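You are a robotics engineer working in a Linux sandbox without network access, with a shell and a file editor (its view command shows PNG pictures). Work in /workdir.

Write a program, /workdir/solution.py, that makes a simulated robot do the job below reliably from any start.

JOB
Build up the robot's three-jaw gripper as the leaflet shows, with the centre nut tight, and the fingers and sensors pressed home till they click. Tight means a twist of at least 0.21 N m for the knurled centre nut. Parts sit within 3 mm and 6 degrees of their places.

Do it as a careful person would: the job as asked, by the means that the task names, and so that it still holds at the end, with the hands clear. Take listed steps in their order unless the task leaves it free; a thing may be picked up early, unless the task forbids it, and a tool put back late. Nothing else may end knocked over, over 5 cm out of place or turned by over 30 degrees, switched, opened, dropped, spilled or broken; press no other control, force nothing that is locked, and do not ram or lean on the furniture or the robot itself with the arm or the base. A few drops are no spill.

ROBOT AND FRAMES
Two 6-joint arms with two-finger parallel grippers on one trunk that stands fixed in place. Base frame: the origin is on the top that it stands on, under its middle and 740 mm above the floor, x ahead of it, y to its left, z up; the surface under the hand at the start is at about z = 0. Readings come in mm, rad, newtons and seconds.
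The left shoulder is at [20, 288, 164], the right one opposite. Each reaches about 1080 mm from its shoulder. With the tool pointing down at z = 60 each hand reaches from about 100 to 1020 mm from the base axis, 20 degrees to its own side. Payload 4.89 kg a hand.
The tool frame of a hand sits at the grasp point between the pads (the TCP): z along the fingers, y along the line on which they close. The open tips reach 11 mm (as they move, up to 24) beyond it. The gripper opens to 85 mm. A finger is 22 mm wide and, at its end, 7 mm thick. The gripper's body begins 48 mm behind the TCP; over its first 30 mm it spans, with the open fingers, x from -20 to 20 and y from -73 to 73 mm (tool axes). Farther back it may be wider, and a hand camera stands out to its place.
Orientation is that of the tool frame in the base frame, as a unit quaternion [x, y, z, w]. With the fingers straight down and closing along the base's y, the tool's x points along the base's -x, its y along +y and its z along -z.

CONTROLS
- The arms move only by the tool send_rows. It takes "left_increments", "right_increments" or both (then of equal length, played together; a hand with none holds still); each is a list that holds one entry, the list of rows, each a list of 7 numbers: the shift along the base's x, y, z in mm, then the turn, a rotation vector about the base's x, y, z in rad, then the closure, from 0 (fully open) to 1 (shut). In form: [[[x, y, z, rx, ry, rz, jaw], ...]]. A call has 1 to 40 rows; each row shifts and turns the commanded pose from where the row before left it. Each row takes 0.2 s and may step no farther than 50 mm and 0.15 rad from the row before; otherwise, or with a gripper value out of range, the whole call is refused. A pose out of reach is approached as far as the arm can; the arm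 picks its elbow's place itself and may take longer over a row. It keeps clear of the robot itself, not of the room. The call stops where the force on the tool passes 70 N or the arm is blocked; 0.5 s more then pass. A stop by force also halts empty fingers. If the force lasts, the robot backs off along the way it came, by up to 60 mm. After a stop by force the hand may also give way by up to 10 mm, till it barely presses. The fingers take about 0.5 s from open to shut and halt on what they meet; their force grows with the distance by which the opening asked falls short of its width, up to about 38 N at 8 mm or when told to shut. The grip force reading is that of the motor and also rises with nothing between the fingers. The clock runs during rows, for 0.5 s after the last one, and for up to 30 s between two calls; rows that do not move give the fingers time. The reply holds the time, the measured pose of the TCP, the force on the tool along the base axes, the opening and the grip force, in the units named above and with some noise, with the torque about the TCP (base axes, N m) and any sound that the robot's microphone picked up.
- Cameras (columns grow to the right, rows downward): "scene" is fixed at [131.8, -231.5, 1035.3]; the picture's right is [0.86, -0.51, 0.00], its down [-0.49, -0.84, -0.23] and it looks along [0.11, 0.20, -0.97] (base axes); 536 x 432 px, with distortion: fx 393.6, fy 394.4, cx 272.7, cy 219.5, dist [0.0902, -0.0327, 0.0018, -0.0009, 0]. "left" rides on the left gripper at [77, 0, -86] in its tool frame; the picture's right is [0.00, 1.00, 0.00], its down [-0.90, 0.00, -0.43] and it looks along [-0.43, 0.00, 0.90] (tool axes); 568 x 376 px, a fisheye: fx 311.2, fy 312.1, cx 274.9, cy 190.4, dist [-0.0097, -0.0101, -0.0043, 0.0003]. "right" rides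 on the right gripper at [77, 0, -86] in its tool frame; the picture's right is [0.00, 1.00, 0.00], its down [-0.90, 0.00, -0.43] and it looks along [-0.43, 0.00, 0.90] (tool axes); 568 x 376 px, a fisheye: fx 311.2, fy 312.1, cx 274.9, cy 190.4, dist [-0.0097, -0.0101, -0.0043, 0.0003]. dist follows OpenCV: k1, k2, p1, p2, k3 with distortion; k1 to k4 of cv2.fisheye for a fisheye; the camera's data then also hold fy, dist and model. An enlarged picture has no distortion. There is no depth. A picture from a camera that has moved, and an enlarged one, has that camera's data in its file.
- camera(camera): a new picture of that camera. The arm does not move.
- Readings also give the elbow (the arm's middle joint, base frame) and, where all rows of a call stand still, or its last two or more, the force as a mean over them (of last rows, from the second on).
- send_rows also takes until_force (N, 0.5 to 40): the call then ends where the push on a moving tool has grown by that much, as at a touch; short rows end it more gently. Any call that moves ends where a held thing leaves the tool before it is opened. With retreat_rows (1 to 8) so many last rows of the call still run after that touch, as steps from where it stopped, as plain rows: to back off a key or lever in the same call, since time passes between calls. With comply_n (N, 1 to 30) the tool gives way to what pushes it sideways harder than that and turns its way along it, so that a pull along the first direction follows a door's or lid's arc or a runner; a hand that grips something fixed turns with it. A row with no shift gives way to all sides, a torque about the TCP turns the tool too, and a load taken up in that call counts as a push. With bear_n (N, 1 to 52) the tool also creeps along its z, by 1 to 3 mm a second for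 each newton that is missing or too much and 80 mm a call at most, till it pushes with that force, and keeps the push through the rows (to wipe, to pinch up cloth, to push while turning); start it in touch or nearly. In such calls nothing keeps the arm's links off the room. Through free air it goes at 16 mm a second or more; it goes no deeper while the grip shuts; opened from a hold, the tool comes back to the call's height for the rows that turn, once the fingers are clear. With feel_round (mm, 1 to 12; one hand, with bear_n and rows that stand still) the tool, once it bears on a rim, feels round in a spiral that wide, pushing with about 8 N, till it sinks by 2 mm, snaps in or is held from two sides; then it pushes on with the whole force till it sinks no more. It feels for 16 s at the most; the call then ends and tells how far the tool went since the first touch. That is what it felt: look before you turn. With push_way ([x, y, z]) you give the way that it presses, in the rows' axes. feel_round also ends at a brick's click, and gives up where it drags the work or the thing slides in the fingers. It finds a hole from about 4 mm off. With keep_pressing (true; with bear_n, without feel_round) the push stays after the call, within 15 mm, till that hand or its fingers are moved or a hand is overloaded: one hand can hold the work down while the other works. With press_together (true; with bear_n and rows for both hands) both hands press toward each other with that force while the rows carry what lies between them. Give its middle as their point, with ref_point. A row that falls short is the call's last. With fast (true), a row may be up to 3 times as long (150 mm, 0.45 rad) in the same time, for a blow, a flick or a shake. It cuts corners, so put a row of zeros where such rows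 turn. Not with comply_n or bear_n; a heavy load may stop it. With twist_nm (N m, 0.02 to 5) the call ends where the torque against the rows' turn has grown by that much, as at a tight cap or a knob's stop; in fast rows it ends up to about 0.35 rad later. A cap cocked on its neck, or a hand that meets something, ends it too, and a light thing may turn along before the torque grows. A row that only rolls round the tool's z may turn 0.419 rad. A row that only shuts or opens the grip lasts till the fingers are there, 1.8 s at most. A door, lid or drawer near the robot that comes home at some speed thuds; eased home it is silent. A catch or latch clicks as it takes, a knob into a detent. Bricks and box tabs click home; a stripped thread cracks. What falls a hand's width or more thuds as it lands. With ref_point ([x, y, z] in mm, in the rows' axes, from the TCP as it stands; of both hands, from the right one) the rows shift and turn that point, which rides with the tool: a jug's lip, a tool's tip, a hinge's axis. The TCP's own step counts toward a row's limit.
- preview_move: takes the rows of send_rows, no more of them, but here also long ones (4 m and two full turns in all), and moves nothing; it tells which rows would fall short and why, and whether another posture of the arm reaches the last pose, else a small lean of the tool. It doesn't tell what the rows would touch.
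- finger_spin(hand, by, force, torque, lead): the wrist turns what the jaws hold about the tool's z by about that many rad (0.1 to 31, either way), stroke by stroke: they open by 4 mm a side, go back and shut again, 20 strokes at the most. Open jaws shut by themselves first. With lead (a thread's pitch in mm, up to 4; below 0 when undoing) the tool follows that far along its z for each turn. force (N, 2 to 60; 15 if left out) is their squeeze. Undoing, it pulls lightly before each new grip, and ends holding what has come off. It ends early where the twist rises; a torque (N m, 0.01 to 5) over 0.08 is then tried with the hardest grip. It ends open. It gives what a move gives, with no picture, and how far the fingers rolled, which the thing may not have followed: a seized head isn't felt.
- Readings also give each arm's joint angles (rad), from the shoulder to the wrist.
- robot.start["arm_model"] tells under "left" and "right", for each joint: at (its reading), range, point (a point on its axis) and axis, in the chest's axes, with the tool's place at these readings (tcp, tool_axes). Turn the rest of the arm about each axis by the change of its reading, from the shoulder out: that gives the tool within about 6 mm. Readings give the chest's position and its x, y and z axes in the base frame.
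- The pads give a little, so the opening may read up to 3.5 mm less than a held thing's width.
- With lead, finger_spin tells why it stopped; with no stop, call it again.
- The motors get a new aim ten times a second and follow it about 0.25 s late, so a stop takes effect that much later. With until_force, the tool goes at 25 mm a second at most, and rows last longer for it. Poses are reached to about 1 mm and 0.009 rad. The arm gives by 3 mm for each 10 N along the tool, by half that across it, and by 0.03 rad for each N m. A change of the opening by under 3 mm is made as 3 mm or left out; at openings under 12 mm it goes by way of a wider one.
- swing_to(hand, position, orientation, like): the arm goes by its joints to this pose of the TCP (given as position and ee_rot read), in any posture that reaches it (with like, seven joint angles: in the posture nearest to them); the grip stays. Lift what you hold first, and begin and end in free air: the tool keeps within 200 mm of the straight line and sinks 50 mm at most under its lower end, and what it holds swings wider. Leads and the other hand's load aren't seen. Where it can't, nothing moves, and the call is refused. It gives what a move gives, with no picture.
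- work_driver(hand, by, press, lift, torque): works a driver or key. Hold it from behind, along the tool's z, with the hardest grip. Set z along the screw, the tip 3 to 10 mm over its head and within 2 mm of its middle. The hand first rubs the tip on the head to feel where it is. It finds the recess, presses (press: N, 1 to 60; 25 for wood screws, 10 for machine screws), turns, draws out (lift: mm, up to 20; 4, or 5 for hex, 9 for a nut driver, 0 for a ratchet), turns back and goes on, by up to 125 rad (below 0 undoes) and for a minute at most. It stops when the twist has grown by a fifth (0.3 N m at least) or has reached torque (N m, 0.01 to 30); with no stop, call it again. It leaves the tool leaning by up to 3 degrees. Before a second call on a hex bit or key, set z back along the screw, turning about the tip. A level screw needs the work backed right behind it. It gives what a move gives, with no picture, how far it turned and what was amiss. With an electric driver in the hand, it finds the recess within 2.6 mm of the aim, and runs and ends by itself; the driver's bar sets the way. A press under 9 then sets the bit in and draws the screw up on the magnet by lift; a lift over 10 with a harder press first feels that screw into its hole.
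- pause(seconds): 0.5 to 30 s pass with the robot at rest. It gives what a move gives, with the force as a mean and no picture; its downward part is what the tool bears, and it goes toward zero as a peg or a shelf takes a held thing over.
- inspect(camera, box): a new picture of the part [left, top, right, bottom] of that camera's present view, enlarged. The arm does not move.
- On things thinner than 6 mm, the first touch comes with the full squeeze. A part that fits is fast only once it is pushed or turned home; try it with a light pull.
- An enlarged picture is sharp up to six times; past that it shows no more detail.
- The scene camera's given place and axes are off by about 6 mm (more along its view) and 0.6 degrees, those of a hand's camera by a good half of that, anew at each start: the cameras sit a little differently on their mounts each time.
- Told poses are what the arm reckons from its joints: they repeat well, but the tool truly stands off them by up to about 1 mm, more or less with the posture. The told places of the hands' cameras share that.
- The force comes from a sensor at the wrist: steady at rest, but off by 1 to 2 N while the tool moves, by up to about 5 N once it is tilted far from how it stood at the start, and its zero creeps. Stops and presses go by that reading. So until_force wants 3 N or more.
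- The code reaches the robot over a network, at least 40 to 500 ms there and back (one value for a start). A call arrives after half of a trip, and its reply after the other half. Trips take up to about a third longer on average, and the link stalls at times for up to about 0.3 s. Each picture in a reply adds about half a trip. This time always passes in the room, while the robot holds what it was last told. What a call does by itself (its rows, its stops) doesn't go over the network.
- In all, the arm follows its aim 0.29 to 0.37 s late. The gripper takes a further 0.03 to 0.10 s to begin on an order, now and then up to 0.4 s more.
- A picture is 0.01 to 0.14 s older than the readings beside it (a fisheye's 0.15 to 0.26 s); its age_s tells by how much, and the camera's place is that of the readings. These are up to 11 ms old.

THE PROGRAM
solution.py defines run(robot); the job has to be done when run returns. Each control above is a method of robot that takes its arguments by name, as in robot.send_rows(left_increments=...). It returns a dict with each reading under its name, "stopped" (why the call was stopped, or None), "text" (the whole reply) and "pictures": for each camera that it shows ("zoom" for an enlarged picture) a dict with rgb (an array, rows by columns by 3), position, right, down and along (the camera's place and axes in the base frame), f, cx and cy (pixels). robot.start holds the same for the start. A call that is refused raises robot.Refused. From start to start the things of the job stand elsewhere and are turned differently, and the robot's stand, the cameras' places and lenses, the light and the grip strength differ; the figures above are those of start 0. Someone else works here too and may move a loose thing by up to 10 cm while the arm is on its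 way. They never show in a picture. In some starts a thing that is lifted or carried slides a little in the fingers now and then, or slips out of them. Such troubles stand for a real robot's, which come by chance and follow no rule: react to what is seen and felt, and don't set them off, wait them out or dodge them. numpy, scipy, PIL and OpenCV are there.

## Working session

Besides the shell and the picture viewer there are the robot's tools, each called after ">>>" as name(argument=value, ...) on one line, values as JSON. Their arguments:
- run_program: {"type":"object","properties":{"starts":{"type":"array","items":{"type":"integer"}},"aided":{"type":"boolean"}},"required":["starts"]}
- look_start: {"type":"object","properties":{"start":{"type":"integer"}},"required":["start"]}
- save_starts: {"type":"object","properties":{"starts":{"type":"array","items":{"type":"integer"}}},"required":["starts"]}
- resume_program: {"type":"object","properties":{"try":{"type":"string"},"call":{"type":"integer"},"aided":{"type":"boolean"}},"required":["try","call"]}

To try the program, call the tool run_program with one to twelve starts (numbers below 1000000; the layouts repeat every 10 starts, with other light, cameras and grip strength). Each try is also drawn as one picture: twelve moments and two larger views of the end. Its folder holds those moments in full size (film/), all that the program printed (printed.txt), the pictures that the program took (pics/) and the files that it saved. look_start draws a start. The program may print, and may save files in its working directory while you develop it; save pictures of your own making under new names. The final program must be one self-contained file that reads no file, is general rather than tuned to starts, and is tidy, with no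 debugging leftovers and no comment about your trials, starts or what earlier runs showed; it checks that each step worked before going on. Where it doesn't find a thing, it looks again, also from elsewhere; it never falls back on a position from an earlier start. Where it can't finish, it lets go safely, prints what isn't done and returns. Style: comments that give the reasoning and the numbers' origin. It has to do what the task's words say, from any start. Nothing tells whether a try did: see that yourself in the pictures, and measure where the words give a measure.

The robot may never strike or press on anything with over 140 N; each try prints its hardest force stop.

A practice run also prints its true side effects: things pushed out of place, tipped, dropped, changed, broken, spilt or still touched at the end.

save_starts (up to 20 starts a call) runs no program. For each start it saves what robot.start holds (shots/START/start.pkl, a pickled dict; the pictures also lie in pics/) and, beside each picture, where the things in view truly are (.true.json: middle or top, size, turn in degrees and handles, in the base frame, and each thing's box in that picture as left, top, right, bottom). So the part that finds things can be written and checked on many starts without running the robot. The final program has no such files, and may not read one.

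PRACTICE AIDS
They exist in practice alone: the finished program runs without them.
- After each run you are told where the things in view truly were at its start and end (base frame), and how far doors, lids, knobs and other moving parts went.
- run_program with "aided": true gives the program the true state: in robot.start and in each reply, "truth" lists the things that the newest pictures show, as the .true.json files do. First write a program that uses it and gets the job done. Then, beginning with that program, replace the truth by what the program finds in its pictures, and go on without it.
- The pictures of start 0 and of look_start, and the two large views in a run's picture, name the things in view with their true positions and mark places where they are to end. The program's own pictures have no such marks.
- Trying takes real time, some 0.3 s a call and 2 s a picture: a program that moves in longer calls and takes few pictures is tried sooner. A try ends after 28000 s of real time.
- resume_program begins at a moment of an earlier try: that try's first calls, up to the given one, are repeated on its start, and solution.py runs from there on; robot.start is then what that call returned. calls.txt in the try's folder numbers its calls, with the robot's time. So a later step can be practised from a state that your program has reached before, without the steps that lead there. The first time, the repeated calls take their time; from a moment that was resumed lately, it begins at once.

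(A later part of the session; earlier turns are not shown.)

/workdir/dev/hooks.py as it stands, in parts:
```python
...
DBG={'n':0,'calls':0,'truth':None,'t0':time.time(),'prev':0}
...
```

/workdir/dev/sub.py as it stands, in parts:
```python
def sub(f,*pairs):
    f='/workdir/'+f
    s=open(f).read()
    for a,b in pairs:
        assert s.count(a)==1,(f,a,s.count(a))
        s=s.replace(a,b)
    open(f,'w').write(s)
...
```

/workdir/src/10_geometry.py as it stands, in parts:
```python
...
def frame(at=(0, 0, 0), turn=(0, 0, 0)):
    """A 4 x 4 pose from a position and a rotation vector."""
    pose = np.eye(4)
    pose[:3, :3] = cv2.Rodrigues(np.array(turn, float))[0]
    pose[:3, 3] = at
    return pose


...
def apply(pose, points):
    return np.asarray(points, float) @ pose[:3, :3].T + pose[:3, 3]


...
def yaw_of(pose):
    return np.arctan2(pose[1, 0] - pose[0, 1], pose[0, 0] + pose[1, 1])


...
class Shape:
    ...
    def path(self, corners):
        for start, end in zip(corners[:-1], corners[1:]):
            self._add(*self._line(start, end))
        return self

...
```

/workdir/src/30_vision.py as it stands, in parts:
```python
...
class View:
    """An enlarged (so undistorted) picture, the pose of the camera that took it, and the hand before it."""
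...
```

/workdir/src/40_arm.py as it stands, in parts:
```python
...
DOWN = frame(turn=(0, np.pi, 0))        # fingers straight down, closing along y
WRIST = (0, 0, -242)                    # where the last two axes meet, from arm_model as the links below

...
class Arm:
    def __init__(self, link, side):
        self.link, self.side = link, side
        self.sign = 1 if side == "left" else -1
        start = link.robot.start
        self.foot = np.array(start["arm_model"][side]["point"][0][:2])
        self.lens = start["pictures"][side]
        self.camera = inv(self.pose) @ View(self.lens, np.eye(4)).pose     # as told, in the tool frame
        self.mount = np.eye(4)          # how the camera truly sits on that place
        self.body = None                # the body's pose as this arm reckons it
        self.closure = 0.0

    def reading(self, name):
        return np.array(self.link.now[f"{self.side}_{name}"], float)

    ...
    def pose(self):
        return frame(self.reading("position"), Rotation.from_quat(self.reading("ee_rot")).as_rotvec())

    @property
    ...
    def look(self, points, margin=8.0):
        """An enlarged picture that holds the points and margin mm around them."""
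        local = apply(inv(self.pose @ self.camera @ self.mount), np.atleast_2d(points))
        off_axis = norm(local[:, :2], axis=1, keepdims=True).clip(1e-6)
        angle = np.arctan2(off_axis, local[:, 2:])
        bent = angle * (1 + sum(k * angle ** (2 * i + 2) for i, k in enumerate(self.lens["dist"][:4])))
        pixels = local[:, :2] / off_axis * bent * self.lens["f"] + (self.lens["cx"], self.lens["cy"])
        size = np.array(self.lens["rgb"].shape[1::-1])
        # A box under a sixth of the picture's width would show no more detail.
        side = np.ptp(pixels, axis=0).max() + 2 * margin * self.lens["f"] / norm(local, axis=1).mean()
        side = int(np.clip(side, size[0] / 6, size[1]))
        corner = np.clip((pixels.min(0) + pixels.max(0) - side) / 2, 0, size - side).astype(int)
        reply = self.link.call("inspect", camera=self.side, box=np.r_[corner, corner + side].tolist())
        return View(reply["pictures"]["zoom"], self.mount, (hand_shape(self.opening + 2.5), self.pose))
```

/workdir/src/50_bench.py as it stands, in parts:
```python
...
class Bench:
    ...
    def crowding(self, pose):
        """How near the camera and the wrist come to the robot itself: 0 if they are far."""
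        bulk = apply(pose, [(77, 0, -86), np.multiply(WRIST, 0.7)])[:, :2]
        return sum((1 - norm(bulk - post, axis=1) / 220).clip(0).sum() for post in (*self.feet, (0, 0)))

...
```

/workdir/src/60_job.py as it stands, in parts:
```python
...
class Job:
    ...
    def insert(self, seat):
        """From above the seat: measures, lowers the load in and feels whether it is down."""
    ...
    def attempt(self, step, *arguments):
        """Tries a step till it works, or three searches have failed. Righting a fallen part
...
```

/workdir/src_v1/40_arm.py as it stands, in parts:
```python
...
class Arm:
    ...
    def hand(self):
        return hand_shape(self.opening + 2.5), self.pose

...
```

```bash
cd /workdir; sed -n 1,100p src/30_vision.py; cat dev/lg.sh; cat dev/mkresume.py | cut -c1-260
```

```text
# ---------------------------------------------------------------- seeing

class View:
    """An enlarged (so undistorted) picture, the pose of the camera that took it, and the hand before it."""

    def __init__(self, picture, mount, hand=None):
        told = np.eye(4)
        axes = np.c_[picture["right"], picture["down"], picture["along"]]
        told[:3, :3], told[:3, 3] = Rotation.from_matrix(axes).as_matrix(), picture["position"]
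        self.pose = told @ mount
        self.eye = self.pose[:3, 3]
        self.f, self.middle = picture["f"], np.array([picture["cx"], picture["cy"]])
        self.picture, self.rgb, self.hand = picture, picture["rgb"], hand
        self.size = np.array(self.rgb.shape[1::-1])
        # The square root gives edges on black parts about the weight of those on bright ones.
        self.image = cv2.GaussianBlur(np.sqrt(self.rgb.astype(np.float32) + 4) * 20, (0, 0), 0.9)
        # Most of a picture is plain surface, so its median slope measures the grain.
        self.grain = max(0.4, np.median(norm(self.image[:, 2:] - self.image[:, :-2], axis=2)) / 2)
        self._maps = {}

    def project(self, points):
        local = apply(inv(self.pose), points)
        return local[..., :2] / local[..., 2:] * self.f + self.middle

    def on_plane(self, pixels, point, normal=UP):
        """Where the lines of sight of pixels meet a plane."""
        rays = (pixels - self.middle) / self.f @ self.pose[:3, :2].T + self.pose[:3, 2]
        return self.eye + rays * ((point - self.eye) @ normal / (rays @ normal))[..., None]

    def region(self, z, test):
        """The mask of the pixels whose points on the level z pass a test, made for every fourth one."""
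        columns, rows = self.size // 4
        points = self.on_plane(4 * np.indices((rows, columns))[::-1].reshape(2, -1).T + 1.5, UP * z)
        return cv2.resize(test(points).reshape(rows, columns).astype(np.uint8), self.rgb.shape[1::-1]) > 0

    def clear_of(self, things, z):
        """Where nothing of these things shows that is higher than z, with half a degree to spare."""
        spare = rad(0.5) * (self.eye[2] - z)
        return self.region(z + spare + 0.5, lambda points: ~hidden(things, points, self.eye, spare))

    def scale(self, point):
        """Pixels to the mm at a point."""
        return self.f / apply(inv(self.pose), point)[2]

    def outline(self, shape, pose, others):
        """The shape's edge points that show, with their pixels and normals in the picture."""
        points, ways = shape.edges(apply(inv(pose), self.eye))
        world = apply(pose, points)
        pixels = self.project(world)
        along = self.project(apply(pose, points + 0.1 * ways)) - pixels
        length = norm(along, axis=1)
        # An edge that is seen nearly end on is only a spot.
        seen = (((pixels > 4) & (pixels < self.size - 5)).all(1) & (length > 0.2 * length.max(initial=0))
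                & ~hidden([*others, self.hand], world, self.eye, 0.1))
        return points[seen], pixels[seen], along[seen, ::-1] * (1, -1) / length[seen, None]

    def nearest_edges(self, pixels, normals, reach):
        """How far along each normal an edge lies, in pixels, and how sure it is (0 to 1)."""
        steps = np.arange(-np.ceil(reach) - 2, np.ceil(reach) + 3)
        along = normals[:, ::-1] * (-1, 1)
        profile = 0
        for aside in (-3, -1, 1, 3):
            grid = ((pixels + aside * along)[:, None] + steps[:, None] * normals[:, None]).astype(np.float32)
            profile = profile + cv2.remap(self.image, grid, None, cv2.INTER_LINEAR,
                                          borderMode=cv2.BORDER_REPLICATE) / 4
        slope = norm(profile[:, 2:] - profile[:, :-2], axis=2) / 2 / self.grain
        before, here, after, steps = slope[:, :-2], slope[:, 1:-1], slope[:, 2:], steps[2:-2]
        merit = ((here >= before) & (here > after)) * here / (here + 6) * np.exp(-0.7 * (steps / reach) ** 2)
        best = np.arange(len(pixels)), merit.argmax(1)
        before, here, after = before[best], here[best], after[best]
        between = np.clip(0.5 * (before - after) / (before - 2 * here + after).clip(None, -1e-6), -0.5, 0.5)
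        return steps[best[1]] + between, (merit[best] > 0) * here ** 4 / (here ** 4 + 1.8 ** 4)

    def edge_maps(self, shrink):
        """For eight directions, how much of an edge there is across them, in a smaller picture."""
        if shrink not in self._maps:
            small = cv2.resize(self.image, None, fx=1 / shrink, fy=1 / shrink, interpolation=cv2.INTER_AREA)
            dx, dy = (cv2.Sobel(small, cv2.CV_32F, *order, scale=1 / 8) for order in ((1, 0), (0, 1)))
            slopes = np.array([norm(dx * np.cos(a) + dy * np.sin(a), axis=2)
                               for a in np.arange(8) * np.pi / 8], np.float32)
            across = (slopes - np.roll(slopes, 4, axis=0)).clip(0)
            across /= across + 3 + 2 * self.grain
            # Taking off the local mean keeps print and other busy patches from matching everything.
            self._maps[shrink] = np.array([cv2.GaussianBlur(m, (0, 0), 0.8) - 0.7 * cv2.blur(m, (15, 15))
                                           for m in across])
        return self._maps[shrink]


# How far, in mm, the steps of a fit look for edges: from a close start, a rough one, and without the last 0.3 mm.
NEAR = (1.5, 1.0, 0.6, 0.3, 0.2, 0.2)
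FAR = (3, 3, 2, 2, 1.5, *NEAR)
LOOSE = (2, 1.5, 1.0, 0.7, 0.5, 0.5)
SURE = 0.55     # a right fit finds 0.65 (black jaws) to 0.95 of its edges, a wrong one under 0.5


def fit(views, shape, posed, sigma, others=(), reaches=NEAR, start=()):
    """Adjusts x so that the shape at posed(x, i) lies on the edges of each view i.

#!/bin/bash
# compact view of a log
sed -e 's/\[ */[/g; s/  */ /g; s/ \]/]/g; s/-0\. /0 /g; s/-0\.\]/0]/g; s/\. / /g; s/\.\]/]/g; s/\.0\([],)]\)/\1/g' "$1/log.txt" | tr -d "'"
"""usage: mkresume.py RUN SNAP [RUN SNAP ...] -> dev/resume.py with restore(robot), which picks the snapshot by the robot's time"""
import sys,pickle,base64,json,os,glob,numpy as np
ds={}
for run,step in zip(sys.argv[1::2],map(int,sys.argv[2::2])):
    d=pickle.load(open(f'/workdir/runs/{run}/snap{step:02d}.pkl','rb'))
    first=sorted(glob.glob('/workdir/runs/*_'+run.split('_')[1]+'/pics/000_left.json'))[0]
    d['lens']={s:json.load(open(first.replace('left',s))) for s in ('left','right')}
    t=[float(l.split()[1]) for l in open(f'/workdir/runs/{run}/calls.txt') if l.split()[0]==str(d['call'])][0]
    ds[t]=d; print(run,'call',d['call'],'t',t)
open('/workdir/dev/resume.py','w').write('''
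def restore(robot):
    import base64
    ds=pickle.loads(base64.b64decode(%r))
    K={k.name:k for k in (BLOCK,RING,JAW,COVER,NUT,FINGER,SENSOR)}
    st=robot.start; d=ds[min(ds,key=lambda t:abs(t-st['t']))]
    st['arm_model']={s:{'point':[[60,y,0]]} for s,y in (('left',420),('right',-420))}
    st['pictures']={s:dict(d['lens'][s],rgb=np.zeros((376,568,3),np.uint8)) for s in ('left','right')}
    job=Job(robot); DBG['job']=job; DBG['calls']=d['call']
    for a in job.arms:
        a.mount,a.body,a.closure,a.camera=d['arms'][a.side]
        if a.side==d['arm']: job.arm=a
    b=job.bench; b.body=d['body']; b.furniture.cones=d['cones']; b.furniture.boxes=d.get('boxes',b.furniture.boxes)
    if 'boxes' not in d:
        for back,top in ((-6,60),(35,150),(100,300)): b.furniture.block((500+back,-230,0),(800,130,top),rims=False)
    b.fitted=[(K[n],p) for n,p in d['fitted']]; b.loose=[Part(K[n],p,s) for n,p,s in d['loose']]
    if d.get('load'): job.load=Part(K[d['load'][0]],d['load'][1]); job.held=d['load'][2]
    return job
'''%base64.b64encode(pickle.dumps(ds)))
```

```bash
cd /workdir; ls runs/026_start58/ | head -30; ls runs/026_start58/pics | head -12; cat runs/026_start58/pics/$(ls runs/026_start58/pics | grep zoom.json | head -1); head -30 runs/026_start58/calls.txt | cut -c1-200
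```

```text
calls.txt
film
film.png
log.txt
o0024_sight.jpg
o0027_sight.jpg
o0030_table.jpg
o0034_hand.jpg
o0038_hand.jpg
o0038_seat.jpg
o0044_seated.jpg
o0047_sight.jpg
o0050_table.jpg
o0057_hand.jpg
o0061_hand.jpg
o0061_seat.jpg
o0067_seated.jpg
o0070_sight.jpg
o0073_table.jpg
o0084_seated.jpg
o0087_seated.jpg
o0091_seated.jpg
o0094_sight.jpg
o0097_sight.jpg
o0100_sight.jpg
o0103_table.jpg
o0107_hand.jpg
o0112_hand.jpg
o0112_seat.jpg
o0121_seated.jpg
000_left.json
000_left.png
000_right.json
000_right.png
000_scene.json
000_scene.png
004_zoom.json
004_zoom.png
005_zoom.json
005_zoom.png
009_zoom.json
009_zoom.png
{"position": [-44.3, 143.8, 779.3], "right": [-0.0034, 1.0, -0.0004], "down": [0.8614, 0.003, 0.5078], "along": [0.5078, 0.0014, -0.8614], "f": 655.0, "cx": 218.1, "cy": 428.6, "age_s": 0.221}1 4.3 s send_rows
2 8.2 s send_rows
3 8.3 s inspect
4 8.4 s inspect
5 13.3 s send_rows
6 17.6 s send_rows
7 17.7 s inspect
8 22.7 s send_rows
9 22.8 s inspect
10 28.4 s send_rows
11 28.5 s inspect
12 33.4 s send_rows
13 33.4 s inspect
14 36.4 s send_rows
15 41.2 s send_rows
16 46.0 s send_rows
17 50.2 s send_rows
18 50.4 s inspect
19 55.4 s send_rows
20 55.5 s inspect
21 61.1 s send_rows
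22 61.2 s inspect
23 66.0 s send_rows
24 66.1 s inspect
25 68.4 s preview_move
26 71.3 s send_rows
27 71.4 s inspect
28 74.9 s preview_move
29 77.6 s send_rows
30 77.6 s inspect
```

```bash
cd /workdir; grep -n "77, 0\|(77\|-86" src/*.py; cat dev/sub.py; python3 - <<'E'
import sys; sys.path.insert(0,'dev')
from sub import sub
sub('src/40_arm.py',
("""WRIST = (0, 0, -242)  ""","""CAMERA = (77, 0, -86)                   # the hand camera's stated place
WRIST = (0, 0, -242)  """),
("""        self.lens = start["pictures"][side]
""","""        self.lens = start["pictures"][side]
        self.offset = np.zeros(3)       # from the told tool to the one that goes with the told camera
        self.align(self.lens)
"""),
("""        return frame(self.reading("position"), Rotation.from_quat(self.reading("ee_rot")).as_rotvec())
""","""        return frame(self.reading("position") + self.offset, Rotation.from_quat(self.reading("ee_rot")).as_rotvec())

    def align(self, picture):
        \"\"\"The told places of tool and camera disagree by about 1 mm, in a direction that doesn't
        turn with the hand. Everything is measured through the camera, so its place counts.\"\"\"
        self.offset = self.offset + picture["position"] - apply(self.pose, CAMERA)
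"""),
("""        return View(reply["pictures"]["zoom"], self.mount""","""        self.align(reply["pictures"]["zoom"])
        DBG.setdefault('offs', []).append((self.side, round(np.degrees(yaw_of(self.pose @ DOWN))), self.offset, 'left_position' in reply))  #DEV
        return View(reply["pictures"]["zoom"], self.mount"""))
sub('src/50_bench.py',("[(77, 0, -86), np.multiply","[CAMERA, np.multiply"))
E
cat > dev/exp7.py <<'E'
def run(robot):
    job=Job(robot)
    print([(a.side,a.offset) for a in job.arms])
    job.attempt(job.prepare)
    for o in DBG['offs']: print(*o)
E
./mk.sh dev/hooks.py dev/exp7.py
```

```text
src/50_bench.py:17:            self.furniture.turned([(77, 0), (77, 240)], foot, rims=False)
src/50_bench.py:54:        bulk = apply(pose, [(77, 0, -86), np.multiply(WRIST, 0.7)])[:, :2]
def sub(f,*pairs):
    f='/workdir/'+f
    s=open(f).read()
    for a,b in pairs:
        assert s.count(a)==1,(f,a,s.count(a))
        s=s.replace(a,b)
    open(f,'w').write(s)
def between(f,a,b,new):
    f='/workdir/'+f
    s=open(f).read(); i=s.index(a); j=s.index(b,i+1) if b else len(s)
    open(f,'w').write(s[:i]+new+s[j:])
```

>>> run_program(starts=[58,53])

```text
start 58: the program ran to its end; ended at 66 s after 24 calls; force stops 0; side effects: none; picture: runs/028_start58/film.png
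truly, at the start (base frame, mm): bronze wedge ring middle [208.0, 134.0, 11.0], turned -82.0 degrees; base jaw middle [265.0, 101.0, 16.0], turned -109.0 degrees; base jaw middle [350.0, 160.0, 16.0], turned -60.0 degrees; base jaw middle [383.0, 275.0, 16.0], turned -95.0 degrees; slotted cover middle [327.0, -137.0, 9.0], turned -100.0 degrees; knurled centre nut middle [206.0, 252.0, 9.0], turned -71.0 degrees; gripper finger middle [229.0, -161.0, 22.0], turned -88.0 degrees; gripper finger middle [96.0, -164.0, 22.0], turned -66.0 degrees; gripper finger middle [179.0, -360.0, 22.0], turned -127.0 degrees; jaw sensor middle [143.0, 310.0, 33.0], turned -83.0 degrees; jaw sensor middle [149.0, 266.0, 33.0], turned -83.0 degrees; leaflet middle [612.0, 69.0, 133.0], turned -83.0 degrees; lid middle [615.0, -500.0, 160.0], turned -90.0 degrees; tape measure middle [615.0, 430.0, 33.0], turned -65.0 degrees; travel mug middle [615.0, -500.0, 77.0], turned -90.0 degrees
truly, at the end (base frame, mm): bronze wedge ring middle [208.0, 134.0, 11.0], turned -82.0 degrees; base jaw middle [265.0, 101.0, 16.0], turned -109.0 degrees; base jaw middle [350.0, 160.0, 16.0], turned -60.0 degrees; base jaw middle [383.0, 275.0, 16.0], turned -95.0 degrees; slotted cover middle [327.0, -137.0, 9.0], turned -100.0 degrees; knurled centre nut middle [206.0, 252.0, 9.0], turned -71.0 degrees; gripper finger middle [229.0, -161.0, 22.0], turned -88.0 degrees; gripper finger middle [96.0, -164.0, 22.0], turned -66.0 degrees; gripper finger middle [179.0, -360.0, 22.0], turned -127.0 degrees; jaw sensor middle [143.0, 310.0, 33.0], turned -83.0 degrees; jaw sensor middle [149.0, 266.0, 33.0], turned -83.0 degrees; sensor block middle [146.0, 288.0, 12.0], turned -83.0 degrees; leaflet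 middle [612.0, 69.0, 133.0], turned -83.0 degrees
[('left', array([-0.3, -0.7,  0. ])), ('right', array([-0.8,  0.4,  0.3]))]
left 0 [ 0.02 -0.68  0.07] False
right 0 [-0.84  0.2   0.1 ] False
left -173 [-0.41 -0.9  -0.11] False
left -89 [-0.75 -0.75 -0.24] False
left -4 [-0.09 -0.53 -0.29] False
left 76 [-0.34 -0.58 -0.35] False
right -77 [-0.97  0.11  0.12] False
right 8 [-0.94  0.02  0.18] False
right 93 [-0.95  0.15  0.37] False
right 173 [-0.83  0.06  0.34] False

start 53: the program ran to its end; ended at 67 s after 24 calls; force stops 0; side effects: none; picture: runs/028_start53/film.png
truly, at the start (base frame, mm): bronze wedge ring middle [150.0, 32.0, 11.0], turned -120.0 degrees; base jaw middle [296.0, 88.0, 16.0], turned -117.0 degrees; base jaw middle [353.0, 143.0, 16.0], turned -68.0 degrees; base jaw middle [390.0, 260.0, 16.0], turned -93.0 degrees; slotted cover middle [372.0, -152.0, 9.0], turned -93.0 degrees; knurled centre nut middle [101.0, 114.0, 9.0], turned -93.0 degrees; gripper finger middle [233.0, -215.0, 22.0], turned -69.0 degrees; gripper finger middle [105.0, -319.0, 22.0], turned -61.0 degrees; gripper finger middle [287.0, -400.0, 22.0], turned -106.0 degrees; jaw sensor middle [111.0, 265.0, 33.0], turned -81.0 degrees; jaw sensor middle [118.0, 222.0, 33.0], turned -81.0 degrees; lid middle [615.0, -550.0, 160.0], turned -90.0 degrees; travel mug middle [615.0, -550.0, 77.0], turned -90.0 degrees; leaflet middle [629.0, -158.0, 133.0], turned -86.0 degrees
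truly, at the end (base frame, mm): bronze wedge ring middle [150.0, 32.0, 11.0], turned -120.0 degrees; base jaw middle [296.0, 88.0, 16.0], turned -117.0 degrees; base jaw middle [353.0, 143.0, 16.0], turned -68.0 degrees; base jaw middle [390.0, 260.0, 16.0], turned -93.0 degrees; slotted cover middle [372.0, -152.0, 9.0], turned -93.0 degrees; knurled centre nut middle [101.0, 114.0, 9.0], turned -93.0 degrees; gripper finger middle [233.0, -215.0, 22.0], turned -69.0 degrees; gripper finger middle [105.0, -319.0, 22.0], turned -61.0 degrees; gripper finger middle [287.0, -400.0, 22.0], turned -106.0 degrees; jaw sensor middle [111.0, 265.0, 33.0], turned -81.0 degrees; jaw sensor middle [118.0, 222.0, 33.0], turned -81.0 degrees; sensor block middle [115.0, 244.0, 12.0], turned -81.0 degrees; leaflet middle [629.0, -158.0, 133.0], turned -86.0 degrees
[('left', array([ 1.07, -0.27,  0.05])), ('right', array([ 0.2 , -0.83,  0.3 ]))]
left 0 [ 0.75 -0.28 -0.03] False
right 0 [ 0.92 -0.5  -0.13] False
left -177 [ 0.47 -0.03 -0.04] False
left -92 [ 0.6  -0.32 -0.03] False
left -7 [ 0.88 -0.08 -0.03] False
left 73 [ 0.87 -0.29  0.02] False
right -82 [ 0.68 -1.1   0.4 ] False
right 3 [ 0.4  -1.13  0.48] False
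right 88 [ 0.64 -0.55  0.23] False
right 168 [ 0.06 -0.68  0.2 ] False
```

```bash
cd /workdir; dev/lg.sh runs/026_start53 | awk '/=== step 7/,0' | cut -c1-330 | head -50; cat dev/exp6.py; cat dev/exp_on.py
```

```text
=== step 7 call 226 t=603 real=1045
 sight [(finger, [105, -320, 23], 0.9)]
 preview: the arm would meet the robots body
 preview: the arm would meet the robots body
 preview: the arm would meet the other arm
 preview: the arm would meet the other arm
 preview: the arm would meet the robots body
 preview: the arm would meet the robots body
 #237 t=614 send_rows: stops so far: 1 | stopped in row 8 (left hand): the arm was blocked (arm near the robots body); the commanded pose is now the measured one
SETBACK stopped in row 8 (left hand): the arm was blocked (arm near the robots body); the commanded pose is now the measured one call 237
 #238 t=616 send_rows: stops so far: 1
 #240 t=621 send_rows: stops so far: 1
 seated [-3.2 -1.3 0] r[0.3 0 0] 0.18
 #243 t=630 send_rows: stops so far: 1
 seated [0.4 0.3 0] r[0.1 0 0] 0.16
 #246 t=635 send_rows: stops so far: 1
 seated [-2.3 1 0] r[0.1 0.1 0] 0.14
 #249 t=639 send_rows: stops so far: 1
 sight []
 #252 t=647 send_rows: stops so far: 1
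 sight [(finger, [106, -320, 23], 0.9)]
 preview: the arm would meet the robots body
 preview: the arm would meet the robots body
 #257 t=653 send_rows: stops so far: 1
gripper finger left table [105.8 -320 0.1] r[-0.1 0.1 0] 0.97 hold [0 6.7 32.3] r[-12.6 -12.6 -89.4] lean -16 w 15.0
 #259 t=655 send_rows: stops so far: 1
 #260 t=657 send_rows: stops so far: 1
 #261 t=658 send_rows: stops so far: 1
 gripped 14.9 33.7 [0 0.5 0.3] [0.3 0.2 0] r[-0.2 -0.2 0.2]
 in hand [1.3 -0.2 -0.5] r[0 -0.1 0] 0.79 14.9
 ref [0.5 0 -0.1] swing [0 -0.1 0] 0.79
 #263 t=660 send_rows: left hand out of reach, approached as far as the arm can: row 3 (row 3: the arm would meet the robots body; short by 6.0 mm and 0.0 rad) | stops so far: 1
 #264 t=661 send_rows: left hand out of reach, approached as far as the arm can: row 1 (row 1: the arm would meet the robots body; short by 7.0 mm and 0.0 rad) | stops so far: 1
 #265 t=662 send_rows: left hand out of reach, approached as far as the arm can: row 1 (row 1: the arm would meet the robots body; short by 7.0 mm and 0.0 rad) | stops so far: 1
SETBACK the left arm fell short call 265
 #266 t=663 send_rows: stops so far: 1
 preview: the arm would meet the robots body
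 preview: the arm would meet the robots body
 preview: the arm would meet the robots body
 preview: the arm would meet the robots body
 preview: the arm would meet the robots body
 preview: the arm would meet the robots body
 preview: the arm would meet the robots body
 preview: the arm would meet the robots body
 preview: the arm would meet the robots body
 preview: the arm would meet the robots body
 preview: the arm would meet the robots body
 preview: the arm would meet the robots body
 preview: the arm would meet the robots body
 preview: the arm would meet the robots body

def first_short(robot,arm,poses,pace=300,turn=.7):
    rows=arm.rows(poses,pace,turn)[:40]
    r=robot.preview_move(left_increments=[rows]); m=re.search(r'\(row (\d+): ([^;]*);([^)]*)',r['text'])
    if not m: return 'ok'
    p=arm.pose[:3,3]+np.sum(np.array(rows)[:int(m[1]),:3],0)
    return 'row %s/%d at %s %s %s'%(m[1],len(rows),p.round(),m[2][-10:],m[3][:22])
def run(robot):
    job=restore(robot); job.use(job.arms[0]); arm=job.arm
    spot=np.array([105,-320,15.]); job.turn_to(spot); part=job.examine(spot,FINGER)
    print(ps(arm.pose@DOWN),arm.reading('joint angles'))
    rows=[]
    for cost,hold,w in holds(part):
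        P=part.pose@hold; room=job.room(P,w+SPARE,but=part)
        if room>.5: rows.append((cost-min(room,10)/5+2*job.bench.crowding(P),P))
    arm.aim_opening(26); u=unit(np.array([60-105,-420+320,0.]))
    routes={}
    for c,P in sorted(rows,key=lambda r:r[0]):
        start,end=job.over(arm.pose),job.over(P); stop=end[:2,3]
        route=[start,*(job.over(arm.shifted(p,stop)) for p in (start,end)),end,P]
        key=(round(np.degrees(yaw_of(P@DOWN))),round(np.degrees(np.arcsin(P[2,0]))))
        print(round(c,1),key,'gap',round(job.bench.furniture.gap(apply(P,hand_points(26))),1),first_short(robot,arm,route),'| fine',first_short(robot,arm,route,12,.3))
        out=[]
        for h in (0,15,30,50,80,120,160):
            Q=frame(-40*u)@raised(P,h); rr=arm.rows([frame(-40*u)@start,frame(-40*u)@end,Q],300,.7); n=len(rr)
            rr+=[[*(2.5*u).tolist(),0,0,0,arm.closure]]*(40-n)
            r=robot.preview_move(left_increments=[rr]); m=re.search(r'\(row (\d+): ([^;]*);([^)]*)',r['text'])
            out.append('%d:%s'%(h,'%.0f%s'%(2.5*(int(m[1])-n-1)-40,m[2][-4:-3].replace(' ','a')) if m else 'ok'))
        print('     margin',' '.join(out))
        routes.setdefault(key,P)
    route=job.route(routes[(-120,-30)])
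    for p in route: print('  via',ps(p@DOWN))
    try: arm.move(*route[:-1],raised(route[-1],50))
    except Setback as e: print(e)
    print(ps(arm.pose@DOWN),arm.reading('joint angles'),arm.reading('elbow'))

def run(robot):
    job=restore(robot); first=[1]
    def step(kind,seat):
        if first: first.pop(); job.load=load; raise Setback('resumed')
        job.fit_part(kind,seat)
    load,job.load=job.load,None
    n=len(job.bench.fitted)
    for kind,seat in STEPS[n:n+globals().get('N_STEPS',1)]:
        snapshot(job)
        if not job.attempt(step,kind,seat): break
    print('fitted',len(job.bench.fitted),'from',n)
```

View /workdir/runs/026_start53/film.png

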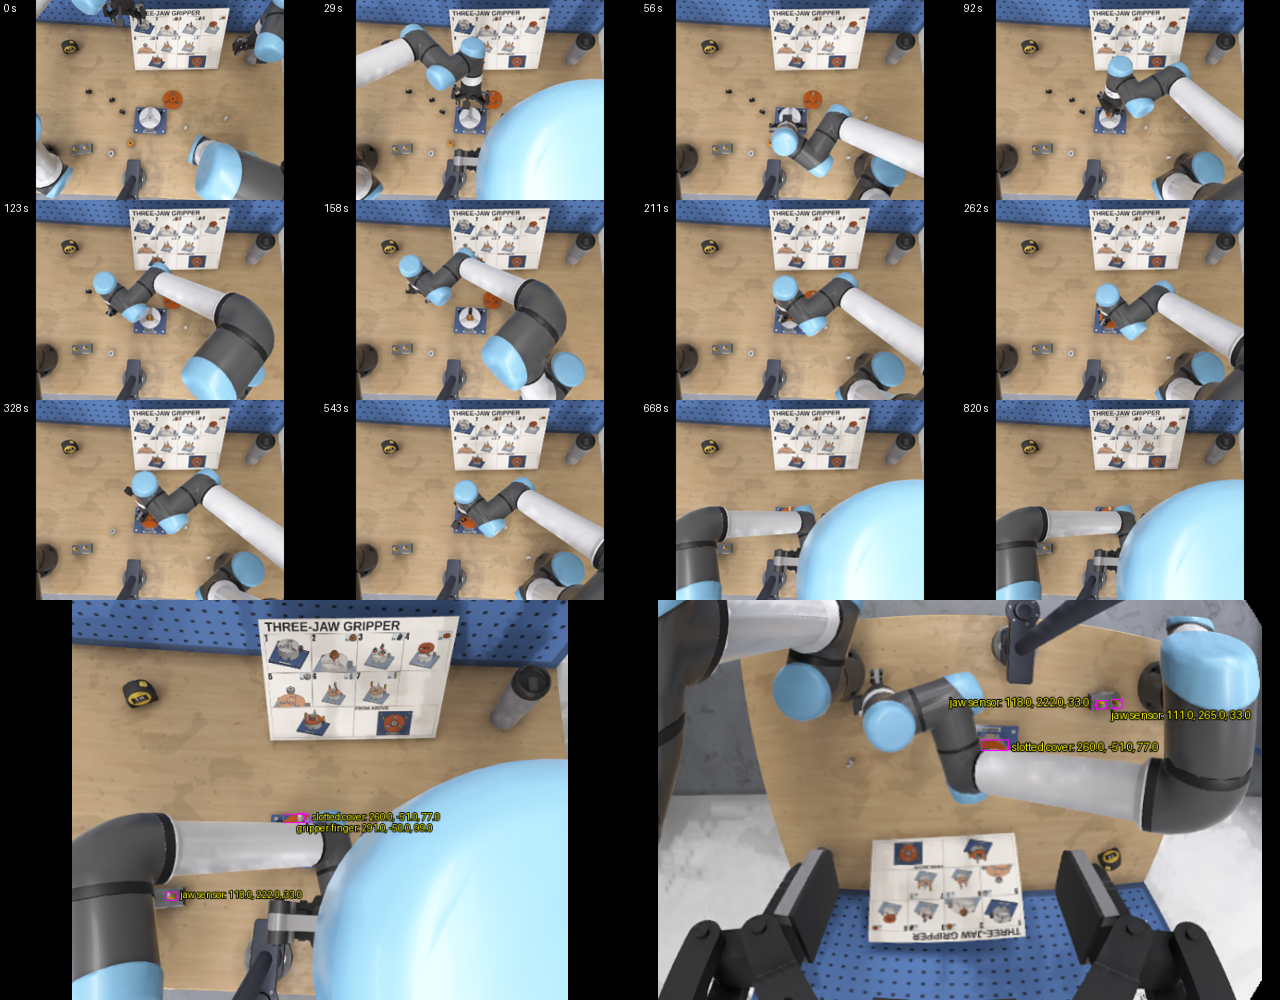

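```bash
cd /workdir; cat runs/027_*/printed.txt | sed -e 's/  */ /g' | cut -c1-200 | tail -50; grep -n "def hand_shape" -A22 src/20_parts.py
```

```text
[ 124. -286.9 149. ] r[ -16.7 -9.7 -119.2] [ 1.22 0.48 0. 1.57 2.23 1.36 -0.86]
-0.5 (-120, -16) gap 21.4 row 5/5 at [ 109. -314. 32.] bot's body short by 60.0 mm and | fine row 13/17 at [ 109. -314. 79.] bot's body short by 12.0 mm and 
 margin 0:5b 15:0b 30:0b 50:0b 80:ok 120:ok 160:ok
-0.4 (-90, -16) gap 15.5 ok | fine ok
 margin 0:5a 15:2a 30:2a 50:2a 80:10a 120:10a 160:8a
0.5 (-150, -16) gap 6.0 row 5/5 at [ 111. -316. 32.] bot's body short by 64.0 mm and | fine row 13/18 at [ 111. -316. 91.] bot's body short by 7.0 mm and 0
 margin 0:-12b 15:-18b 30:-18b 50:-18b 80:12a 120:5a 160:10a
1.4 (-120, -30) gap 23.3 ok | fine ok
 margin 0:10b 15:2b 30:2b 50:2b 80:42a 120:28a 160:28a
1.5 (-150, -30) gap 14.6 row 6/6 at [ 116. -314. 33.] bot's body short by 64.0 mm and | fine row 14/19 at [ 116. -314. 91.] bot's body short by 6.0 mm and 0
 margin 0:-8b 15:-15b 30:-15b 50:-15b 80:25a 120:8a 160:15a
3.4 (-120, -16) gap 28.3 ok | fine ok
 margin 0:12b 15:8b 30:8b 50:8b 80:ok 120:ok 160:ok
3.5 (-90, -16) gap 22.5 ok | fine ok
 margin 0:10a 15:8a 30:8a 50:8a 80:18a 120:18a 160:15a
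3.5 (-150, -16) gap 12.9 row 5/5 at [ 118. -313. 32.] bot's body short by 63.0 mm and | fine row 13/18 at [ 118. -313. 91.] bot's body short by 4.0 mm and 0
 margin 0:-5b 15:-10b 30:-10b 50:-10b 80:20a 120:12a 160:18a
5.3 (-120, -30) gap 30.3 ok | fine ok
 margin 0:18b 15:10b 30:10b 50:10b 80:50a 120:35a 160:35a
5.4 (-150, -30) gap 20.8 row 6/6 at [ 122. -310. 33.] bot's body short by 60.0 mm and | fine row 15/19 at [ 122. -310. 80.] bot's body short by 12.0 mm and 
 margin 0:0b 15:-8b 30:-8b 50:-8b 80:32a 120:15a 160:22a
 via [ 124. -286.9 162.8] r[ -16.7 -9.7 -119.2]
 via [ 124. -286.9 162.8] r[ -16.7 -9.7 -119.2]
 via [ 124. -286.9 162.8] r[ -31.3 -18. -116.8]
 via [ 111.8 -309.3 149.7] r[ -31.3 -18. -116.8]
 via [ 111.8 -309.3 32.6] r[ -31.3 -18. -116.8]
stopped in row 8 (left hand): the arm was blocked (arm near the robot's body); the commanded pose is now the measured one
[ 112.7 -309.2 135.6] r[ -31.3 -18.2 -116.9] [ 1.18 0.5 0. 1.68 2.52 1.16 -0.84] [132. 228. 536.9]
154:def hand_shape(opening):
155-    """The robot's own hand in the tool frame, from its stated sizes: pads, their brackets,
156-    links, palm, camera and wrist."""
157-    shape, tip, inner = Shape(1.0), tip_reach(opening), opening / 2
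158-    for side in (-1, 1):
159-        shape.block((-11, side * inner, tip - 38), (11, side * (inner + 7), tip), rims=False)
160-        shape.block((-8, side * inner, tip - 38), (8, side * (inner + 16), tip - 7), rims=False)
161-        shape.block((-19, side * inner, -48), (19, side * (inner + 38), tip - 38), rims=False)
162-    shape.block((-20, -60, -78), (20, 60, -48), rims=False)
163-    shape.block((0, -25, -135), (100, 25, -100), rims=False)
164-    return shape.turned([(45, -170), (45, -90)], rims=False)
165-
166-
167-@lru_cache(None)
168-def hand_points(opening):
169-    """Points all over the hand, with the camera's front, which hides nothing from its own lens."""
170-    return hand_shape(opening).block((55, -25, -100), (100, 25, -70), rims=False).skin(5.5)
```

```bash
cd /workdir; sed -n 1,153p src/20_parts.py
```

```text
# ---------------------------------------------------------------- the parts
# All sizes are in mm, measured by fitting these shapes to enlarged pictures from several
# sides (good to about 0.1 mm). A part's origin is the middle of its underside; the
# body's is the middle of its top face, with x along the slot between the two lugs.

TIGHT = 0.21            # N m, as the job asks
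BODY_TOP = 68.0         # above the bench
PLATE_TOP = 10.0
SLOT_DEPTH = 12.0
STUD_TOP, COVER_TOP, COVER_DISC, JAW_TOP = 27.0, 18.3, 6.1, 9.0
COVER_RECESS = 10.5     # radius of the hollow under the cover's hub
JAW_RADIUS = 30.7       # the middle of the cover's windows
LUG_RADIUS, LUG_TOP = 57.5, -14.0
SLOTS = rad([0, 120, -120])
LUGS = rad([60, -60])
PLATE, BOLT = (61, 74), (50, 62)        # a corner of the plate, and the bolt head in it


def oblong(x0, x1, y, z):
    return [(x0, -y, z), (x1, -y, z), (x1, y, z), (x0, y, z), (x0, -y, z)]


def body_shape():
    shape = Shape(1.3).arc(47.5, 0).turned([(47.5, -58), (47.5, 0)], rims=False)
    shape.turned([(5, 0), (5, 9.7), (4, 9.7), (4, 25.8), (2.9, STUD_TOP)], rims=False)
    shape.arc(2.9, STUD_TOP)
    # The plate's edges are rounded, so they show a little inside and below its corners.
    shape.block((*np.negative(PLATE), -BODY_TOP), (*PLATE, -58.7), rims=False)
    shape.path(oblong(-61.4, 61.4, 74.3, -58.6))
    # The air fittings and the label are not to be taken for loose parts.
    for side in (-1, 1):
        shape.block((-57, side * 12, -40), (-43, side * 25, -28), rims=False)
    shape.block((-60, -31, -58), (-46, 31, -55.5), rims=False)
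    for a in SLOTS:
        shape.path(apply(upright(yaw=a), oblong(14.2, 44.75, 8.6, 0)[:4]))
        shape.arc(16.6, 0, start=a + rad(33), end=a + rad(87))
    for a in LUGS:
        at = polar(LUG_RADIUS, a)
        shape.arc(4.3, LUG_TOP, at).arc(8.8, LUG_TOP, at, a - rad(80), a + rad(80))
        shape.turned([(8.8, -36), (8.8, LUG_TOP)], at, rims=False)
    return shape


def cover_shape():
    shape = Shape(1.2).turned([(47.45, 0), (47.45, COVER_DISC), (16.9, COVER_DISC), (16.9, 17.4), (16, COVER_TOP)])
    for a, z in product(SLOTS, (0, COVER_DISC)):
        shape.path(apply(upright(yaw=a), oblong(19.7, 41.7, 5.8, z)))
    return shape.arc(5.2, COVER_TOP).arc(COVER_RECESS, 0)


@dataclass(eq=False)
class Kind:
    """A sort of part: how it looks, how it is held and how it goes into its place."""

    name: str
    shape: Shape
    colour: str
    areas: tuple            # least and most mm2 that show in that colour
    folds: int = 0          # it looks the same after 1/folds of a turn; 0 if it is round
    widths: tuple = ()      # between the pads, along its y and, if it can be held so too, its x
    tips: float = 0.0       # height of the fingertips on it: as deep a hold as its place allows
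    aside: float = 0.0      # the pads stand this far off its axis, to clear what is beside its place
    waist: float = 0.0      # where it is taken once it has fallen: high on its stout portion, to leave room below
    rights: float = 0.0     # degrees of tilt from which it settles on its foot, well short of its tipping angle
    # How far the hand leans with it, in degrees: to one side till the camera is 20 mm above the
    # bench, and to the other so far that the two make the turn which stands the part up.
    leans: tuple = (-35, 55)
    enter: float = 0.0      # height above its seat at which it first meets the assembly
    proud: float = 2.5      # if it comes to rest higher above its seat than this, it has caught on something
    clicks: bool = False    # it is a push fit
    stands: float = 0.0     # height of its underside where it is kept

    def __post_init__(self):
        self.skin = self.shape.skin(5)
        self.heart = UP * self.skin[:, 2].mean()
        self.radius = norm(self.skin[:, :2], axis=1).max()

    def extent(self, way):
        return (self.skin @ way).max()

    def attitudes(self, tilts):
        """All the ways in which it can be turned at these tilts, near enough together for a fit to start from."""
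        return [upright(yaw=yaw) @ frame(turn=(0, tilt, 0)) @ upright(yaw=spin)
                for tilt in rad(tilts) for yaw in around(max(1, round(36 * np.sin(tilt))))
                for spin in around(12)[:12 // (self.folds or 12)]]


BODY = body_shape()
BLOCK = Kind("sensor block", Shape(1.0).block((-42, -20, 0), (42, 20, 24)),
             "grey", (1800, 6500), folds=2)
RING = Kind("wedge ring",
            Shape(0.8).turned([(16, 0), (16, 1)], rims=False).arc(5.4, 0).arc(5.4, 22.5)
            .turned([(15.95, 1), (15.95, 10.3), (14.8, 11.5), (10, 11.5), (10, 21.3), (8.8, 22.5)]),
            "bronze", (300, 1400), widths=(20,), tips=12.5, waist=7, rights=42, enter=STUD_TOP + SLOT_DEPTH)
JAW = Kind("base jaw",
           Shape(0.7).block((-13, -8, 0), (13, 8, 11), bevel=1).block((-9.8, -4.9, 9), (9.8, 4.9, 21), bevel=0.5)
           .path(oblong(-9.8, 9.8, 4.9, 11)).turned([(3, 21), (3, 29.1), (1.8, 31)]),
           "black", (150, 1100), folds=2, widths=(10, 19.5), tips=13, waist=7.5, rights=27, enter=SLOT_DEPTH)
COVER = Kind("slotted cover", cover_shape(),
             "orange", (2500, 9500), folds=3, widths=(34,), tips=9, aside=3, rights=75, leans=(-48, 60),
             enter=STUD_TOP)
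NUT = Kind("centre nut",
           Shape(0.8).turned([(9, 0), (9.5, 4.6), (12.9, 4.6), (13.8, 5.6), (13.8, 17), (12.9, 18)], rims=False)
           .arc(9, 0).arc(4.5, 0).arc(12.9, 4.6).arc(12.9, 18).arc(4.3, 18),
           "grey", (110, 1100), widths=(28,), tips=5.5, waist=11, rights=27,
           enter=STUD_TOP - COVER_TOP, proud=7.9)
FINGER = Kind("gripper finger",
              Shape(0.8).turned([(7.5, 0), (7.5, 11), (7.5, 23.5), (5, 26.5), (5, 41.2), (3.5, 43.5)]),
              "grey", (110, 1100), widths=(15,), tips=6, waist=21, rights=15, enter=10, clicks=True)
SENSOR = Kind("jaw sensor",
              Shape(0.8).turned([(2.7, 0), (3.9, 1.7), (3.9, 18.7)], rims=False).arc(3.9, 1.7)
              .turned([(7, 18.7), (7, 44), (5.5, 46), (3.8, 46), (3.8, 52.3), (3.4, 53)]),
              "yellow", (50, 650), widths=(14,), tips=25, aside=3.5, waist=39, rights=15,
              enter=18, clicks=True, stands=6)

# The leaflet's steps: what goes where on the body.
STEPS = ([(RING, upright((0, 0, -SLOT_DEPTH)))]
         + [(JAW, upright(polar(JAW_RADIUS, a, -SLOT_DEPTH), a)) for a in SLOTS]
         + [(COVER, upright()), (NUT, upright((0, 0, COVER_TOP)))]
         + [(FINGER, upright(polar(JAW_RADIUS, a, JAW_TOP), a)) for a in SLOTS]
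         + [(SENSOR, upright(polar(LUG_RADIUS, a, LUG_TOP - SENSOR.enter), a)) for a in LUGS])


@dataclass(eq=False)
class Part:
    """A thing in the room, and the share of its edges that were found: none if it is only a patch of colour."""

    kind: Kind
    pose: np.ndarray
    share: float = 0.0
    patch: np.ndarray = None    # the middle of its patch, taken to be as low as a lying part

    @property
    def heart(self):
        return apply(self.pose, self.kind.heart)

    @property
    def lowest(self):
        return apply(self.pose, self.kind.skin)[:, 2].min()

    @property
    def solid(self):
        return self.kind.shape, self.pose


def tip_reach(opening):
    """How far the fingertips stand beyond the TCP: the arc of their 57 mm links that
    gives the stated 11 mm when open and 24 mm when shut."""
    return np.sqrt(57.15 ** 2 - (opening / 2 - 5.8) ** 2) - 32.9
```

```bash
cd /workdir; cat > dev/t_heights.py <<'E'
import re,glob,sys,numpy as np,subprocess
num=r'-?\d+\.?\d*'
f=lambda s:[float(x) for x in re.findall(num,s)]
names=['ring','jaw','jaw','jaw','cover','nut','finger','finger','finger','sensor','sensor']
H={n:[] for n in names}
for run in sorted(sum((glob.glob('/workdir/runs/%s_*'%p) for p in sys.argv[1:]),[])):
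    t=subprocess.run(['/workdir/dev/lg.sh',run],capture_output=True,text=True).stdout
    for st in re.split(r'=== step ',t)[1:]:
        k=int(st.split()[0])
        c=[(l.split()[0][0],f(l)[2]) for l in st.split('\n') if l.startswith((' touch',' felt'))]
        H[names[k]].append(c)
for n,h in H.items():
    one=[c[0][1] for c in h if len(c)==1]
    print(n,'straight in',len(one),'of',len(h),'heights %.1f..%.1f'%(min(one,default=0),max(one,default=0)),'|',' ; '.join(' '.join('%s%.1f'%x for x in c) for c in h if len(c)>1))
E
python3 dev/t_heights.py 018 019 026
```

```text
ring straight in 22 of 26 heights -0.9..0.9 | t3.0 f2.5 ; t14.2 f-0.8
jaw straight in 56 of 73 heights -2.2..2.3 | t9.4 f-2.4 ; t10.0 f-2.2 ; t10.0 f-2.0 ; t13.8 f3.1 ; t9.3 f-2.7 ; t23.1 f23.6 t23.1 f22.9 t23.1 f23.3 t22.3 f22.0 t22.0 f21.5 t22.8 f21.5 ; t2.9 f3.0 ; t4.9 f5.2 ; t9.4 f-1.9 ; t8.9 f-1.4 ; t9.6 f-1.7 ; t9.8 f-1.4 ; t9.7 f-1.1 ; t10.3 f-0.7 ; t8.0 f-1.6
cover straight in 6 of 23 heights -1.4..0.7 | t9.3 f0.0 ; t13.5 f0.1 ; t13.1 f-0.1 ; t13.0 f-1.4 ; t9.5 f6.0 t1.8 ; t9.1 f0.2 ; t12.8 f0.0 ; t17.2 f9.0 t16.7 f8.8 t16.5 f1.5 ; t14.1 f0.3 ; t8.5 f8.1 t-0.1 ; t14.0 f0.4 ; t14.5 f1.1 ; t15.0 f5.9 t-0.3 ; t9.4 f0.8
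nut straight in 16 of 21 heights 5.0..7.7 | t8.3 f7.8 ; t8.2 f7.7 ; t8.0 f7.5 ; t8.4 f8.0
finger straight in 43 of 56 heights -0.7..2.4 | t11.0 f0.3 ; t8.0 f0.1 ; t2.8 f2.6 ; t7.5 f-0.4 ; t5.7 f-0.3 ; t9.1 f3.2 ; t9.0 f-1.0 ; t3.0 f2.9 ; t8.8 f2.2 ; t6.6 f0.7 ; t3.0 f2.9
sensor straight in 12 of 34 heights 0.1..1.9 | t15.8 f-0.1 ; t16.7 f1.1 ; t17.5 f2.5 ; t16.3 f-0.5 ; t18.8 f2.2 ; t17.0 f1.3 ; t17.3 f2.2 ; t18.4 f3.1 ; t17.2 f1.9 ; t17.2 f1.5 ; t18.0 f2.4 ; t14.3 f-0.5 ; t15.7 f-0.3 ; t16.6 f1.0 ; t15.5 f-0.3 ; t17.1 f1.5 ; t15.8 f0.4 ; t16.2 f0.8 ; t18.8 f2.8 ; t18.0 f1.5 ; t15.1 f-1.1 ; t16.8 f1.4
```

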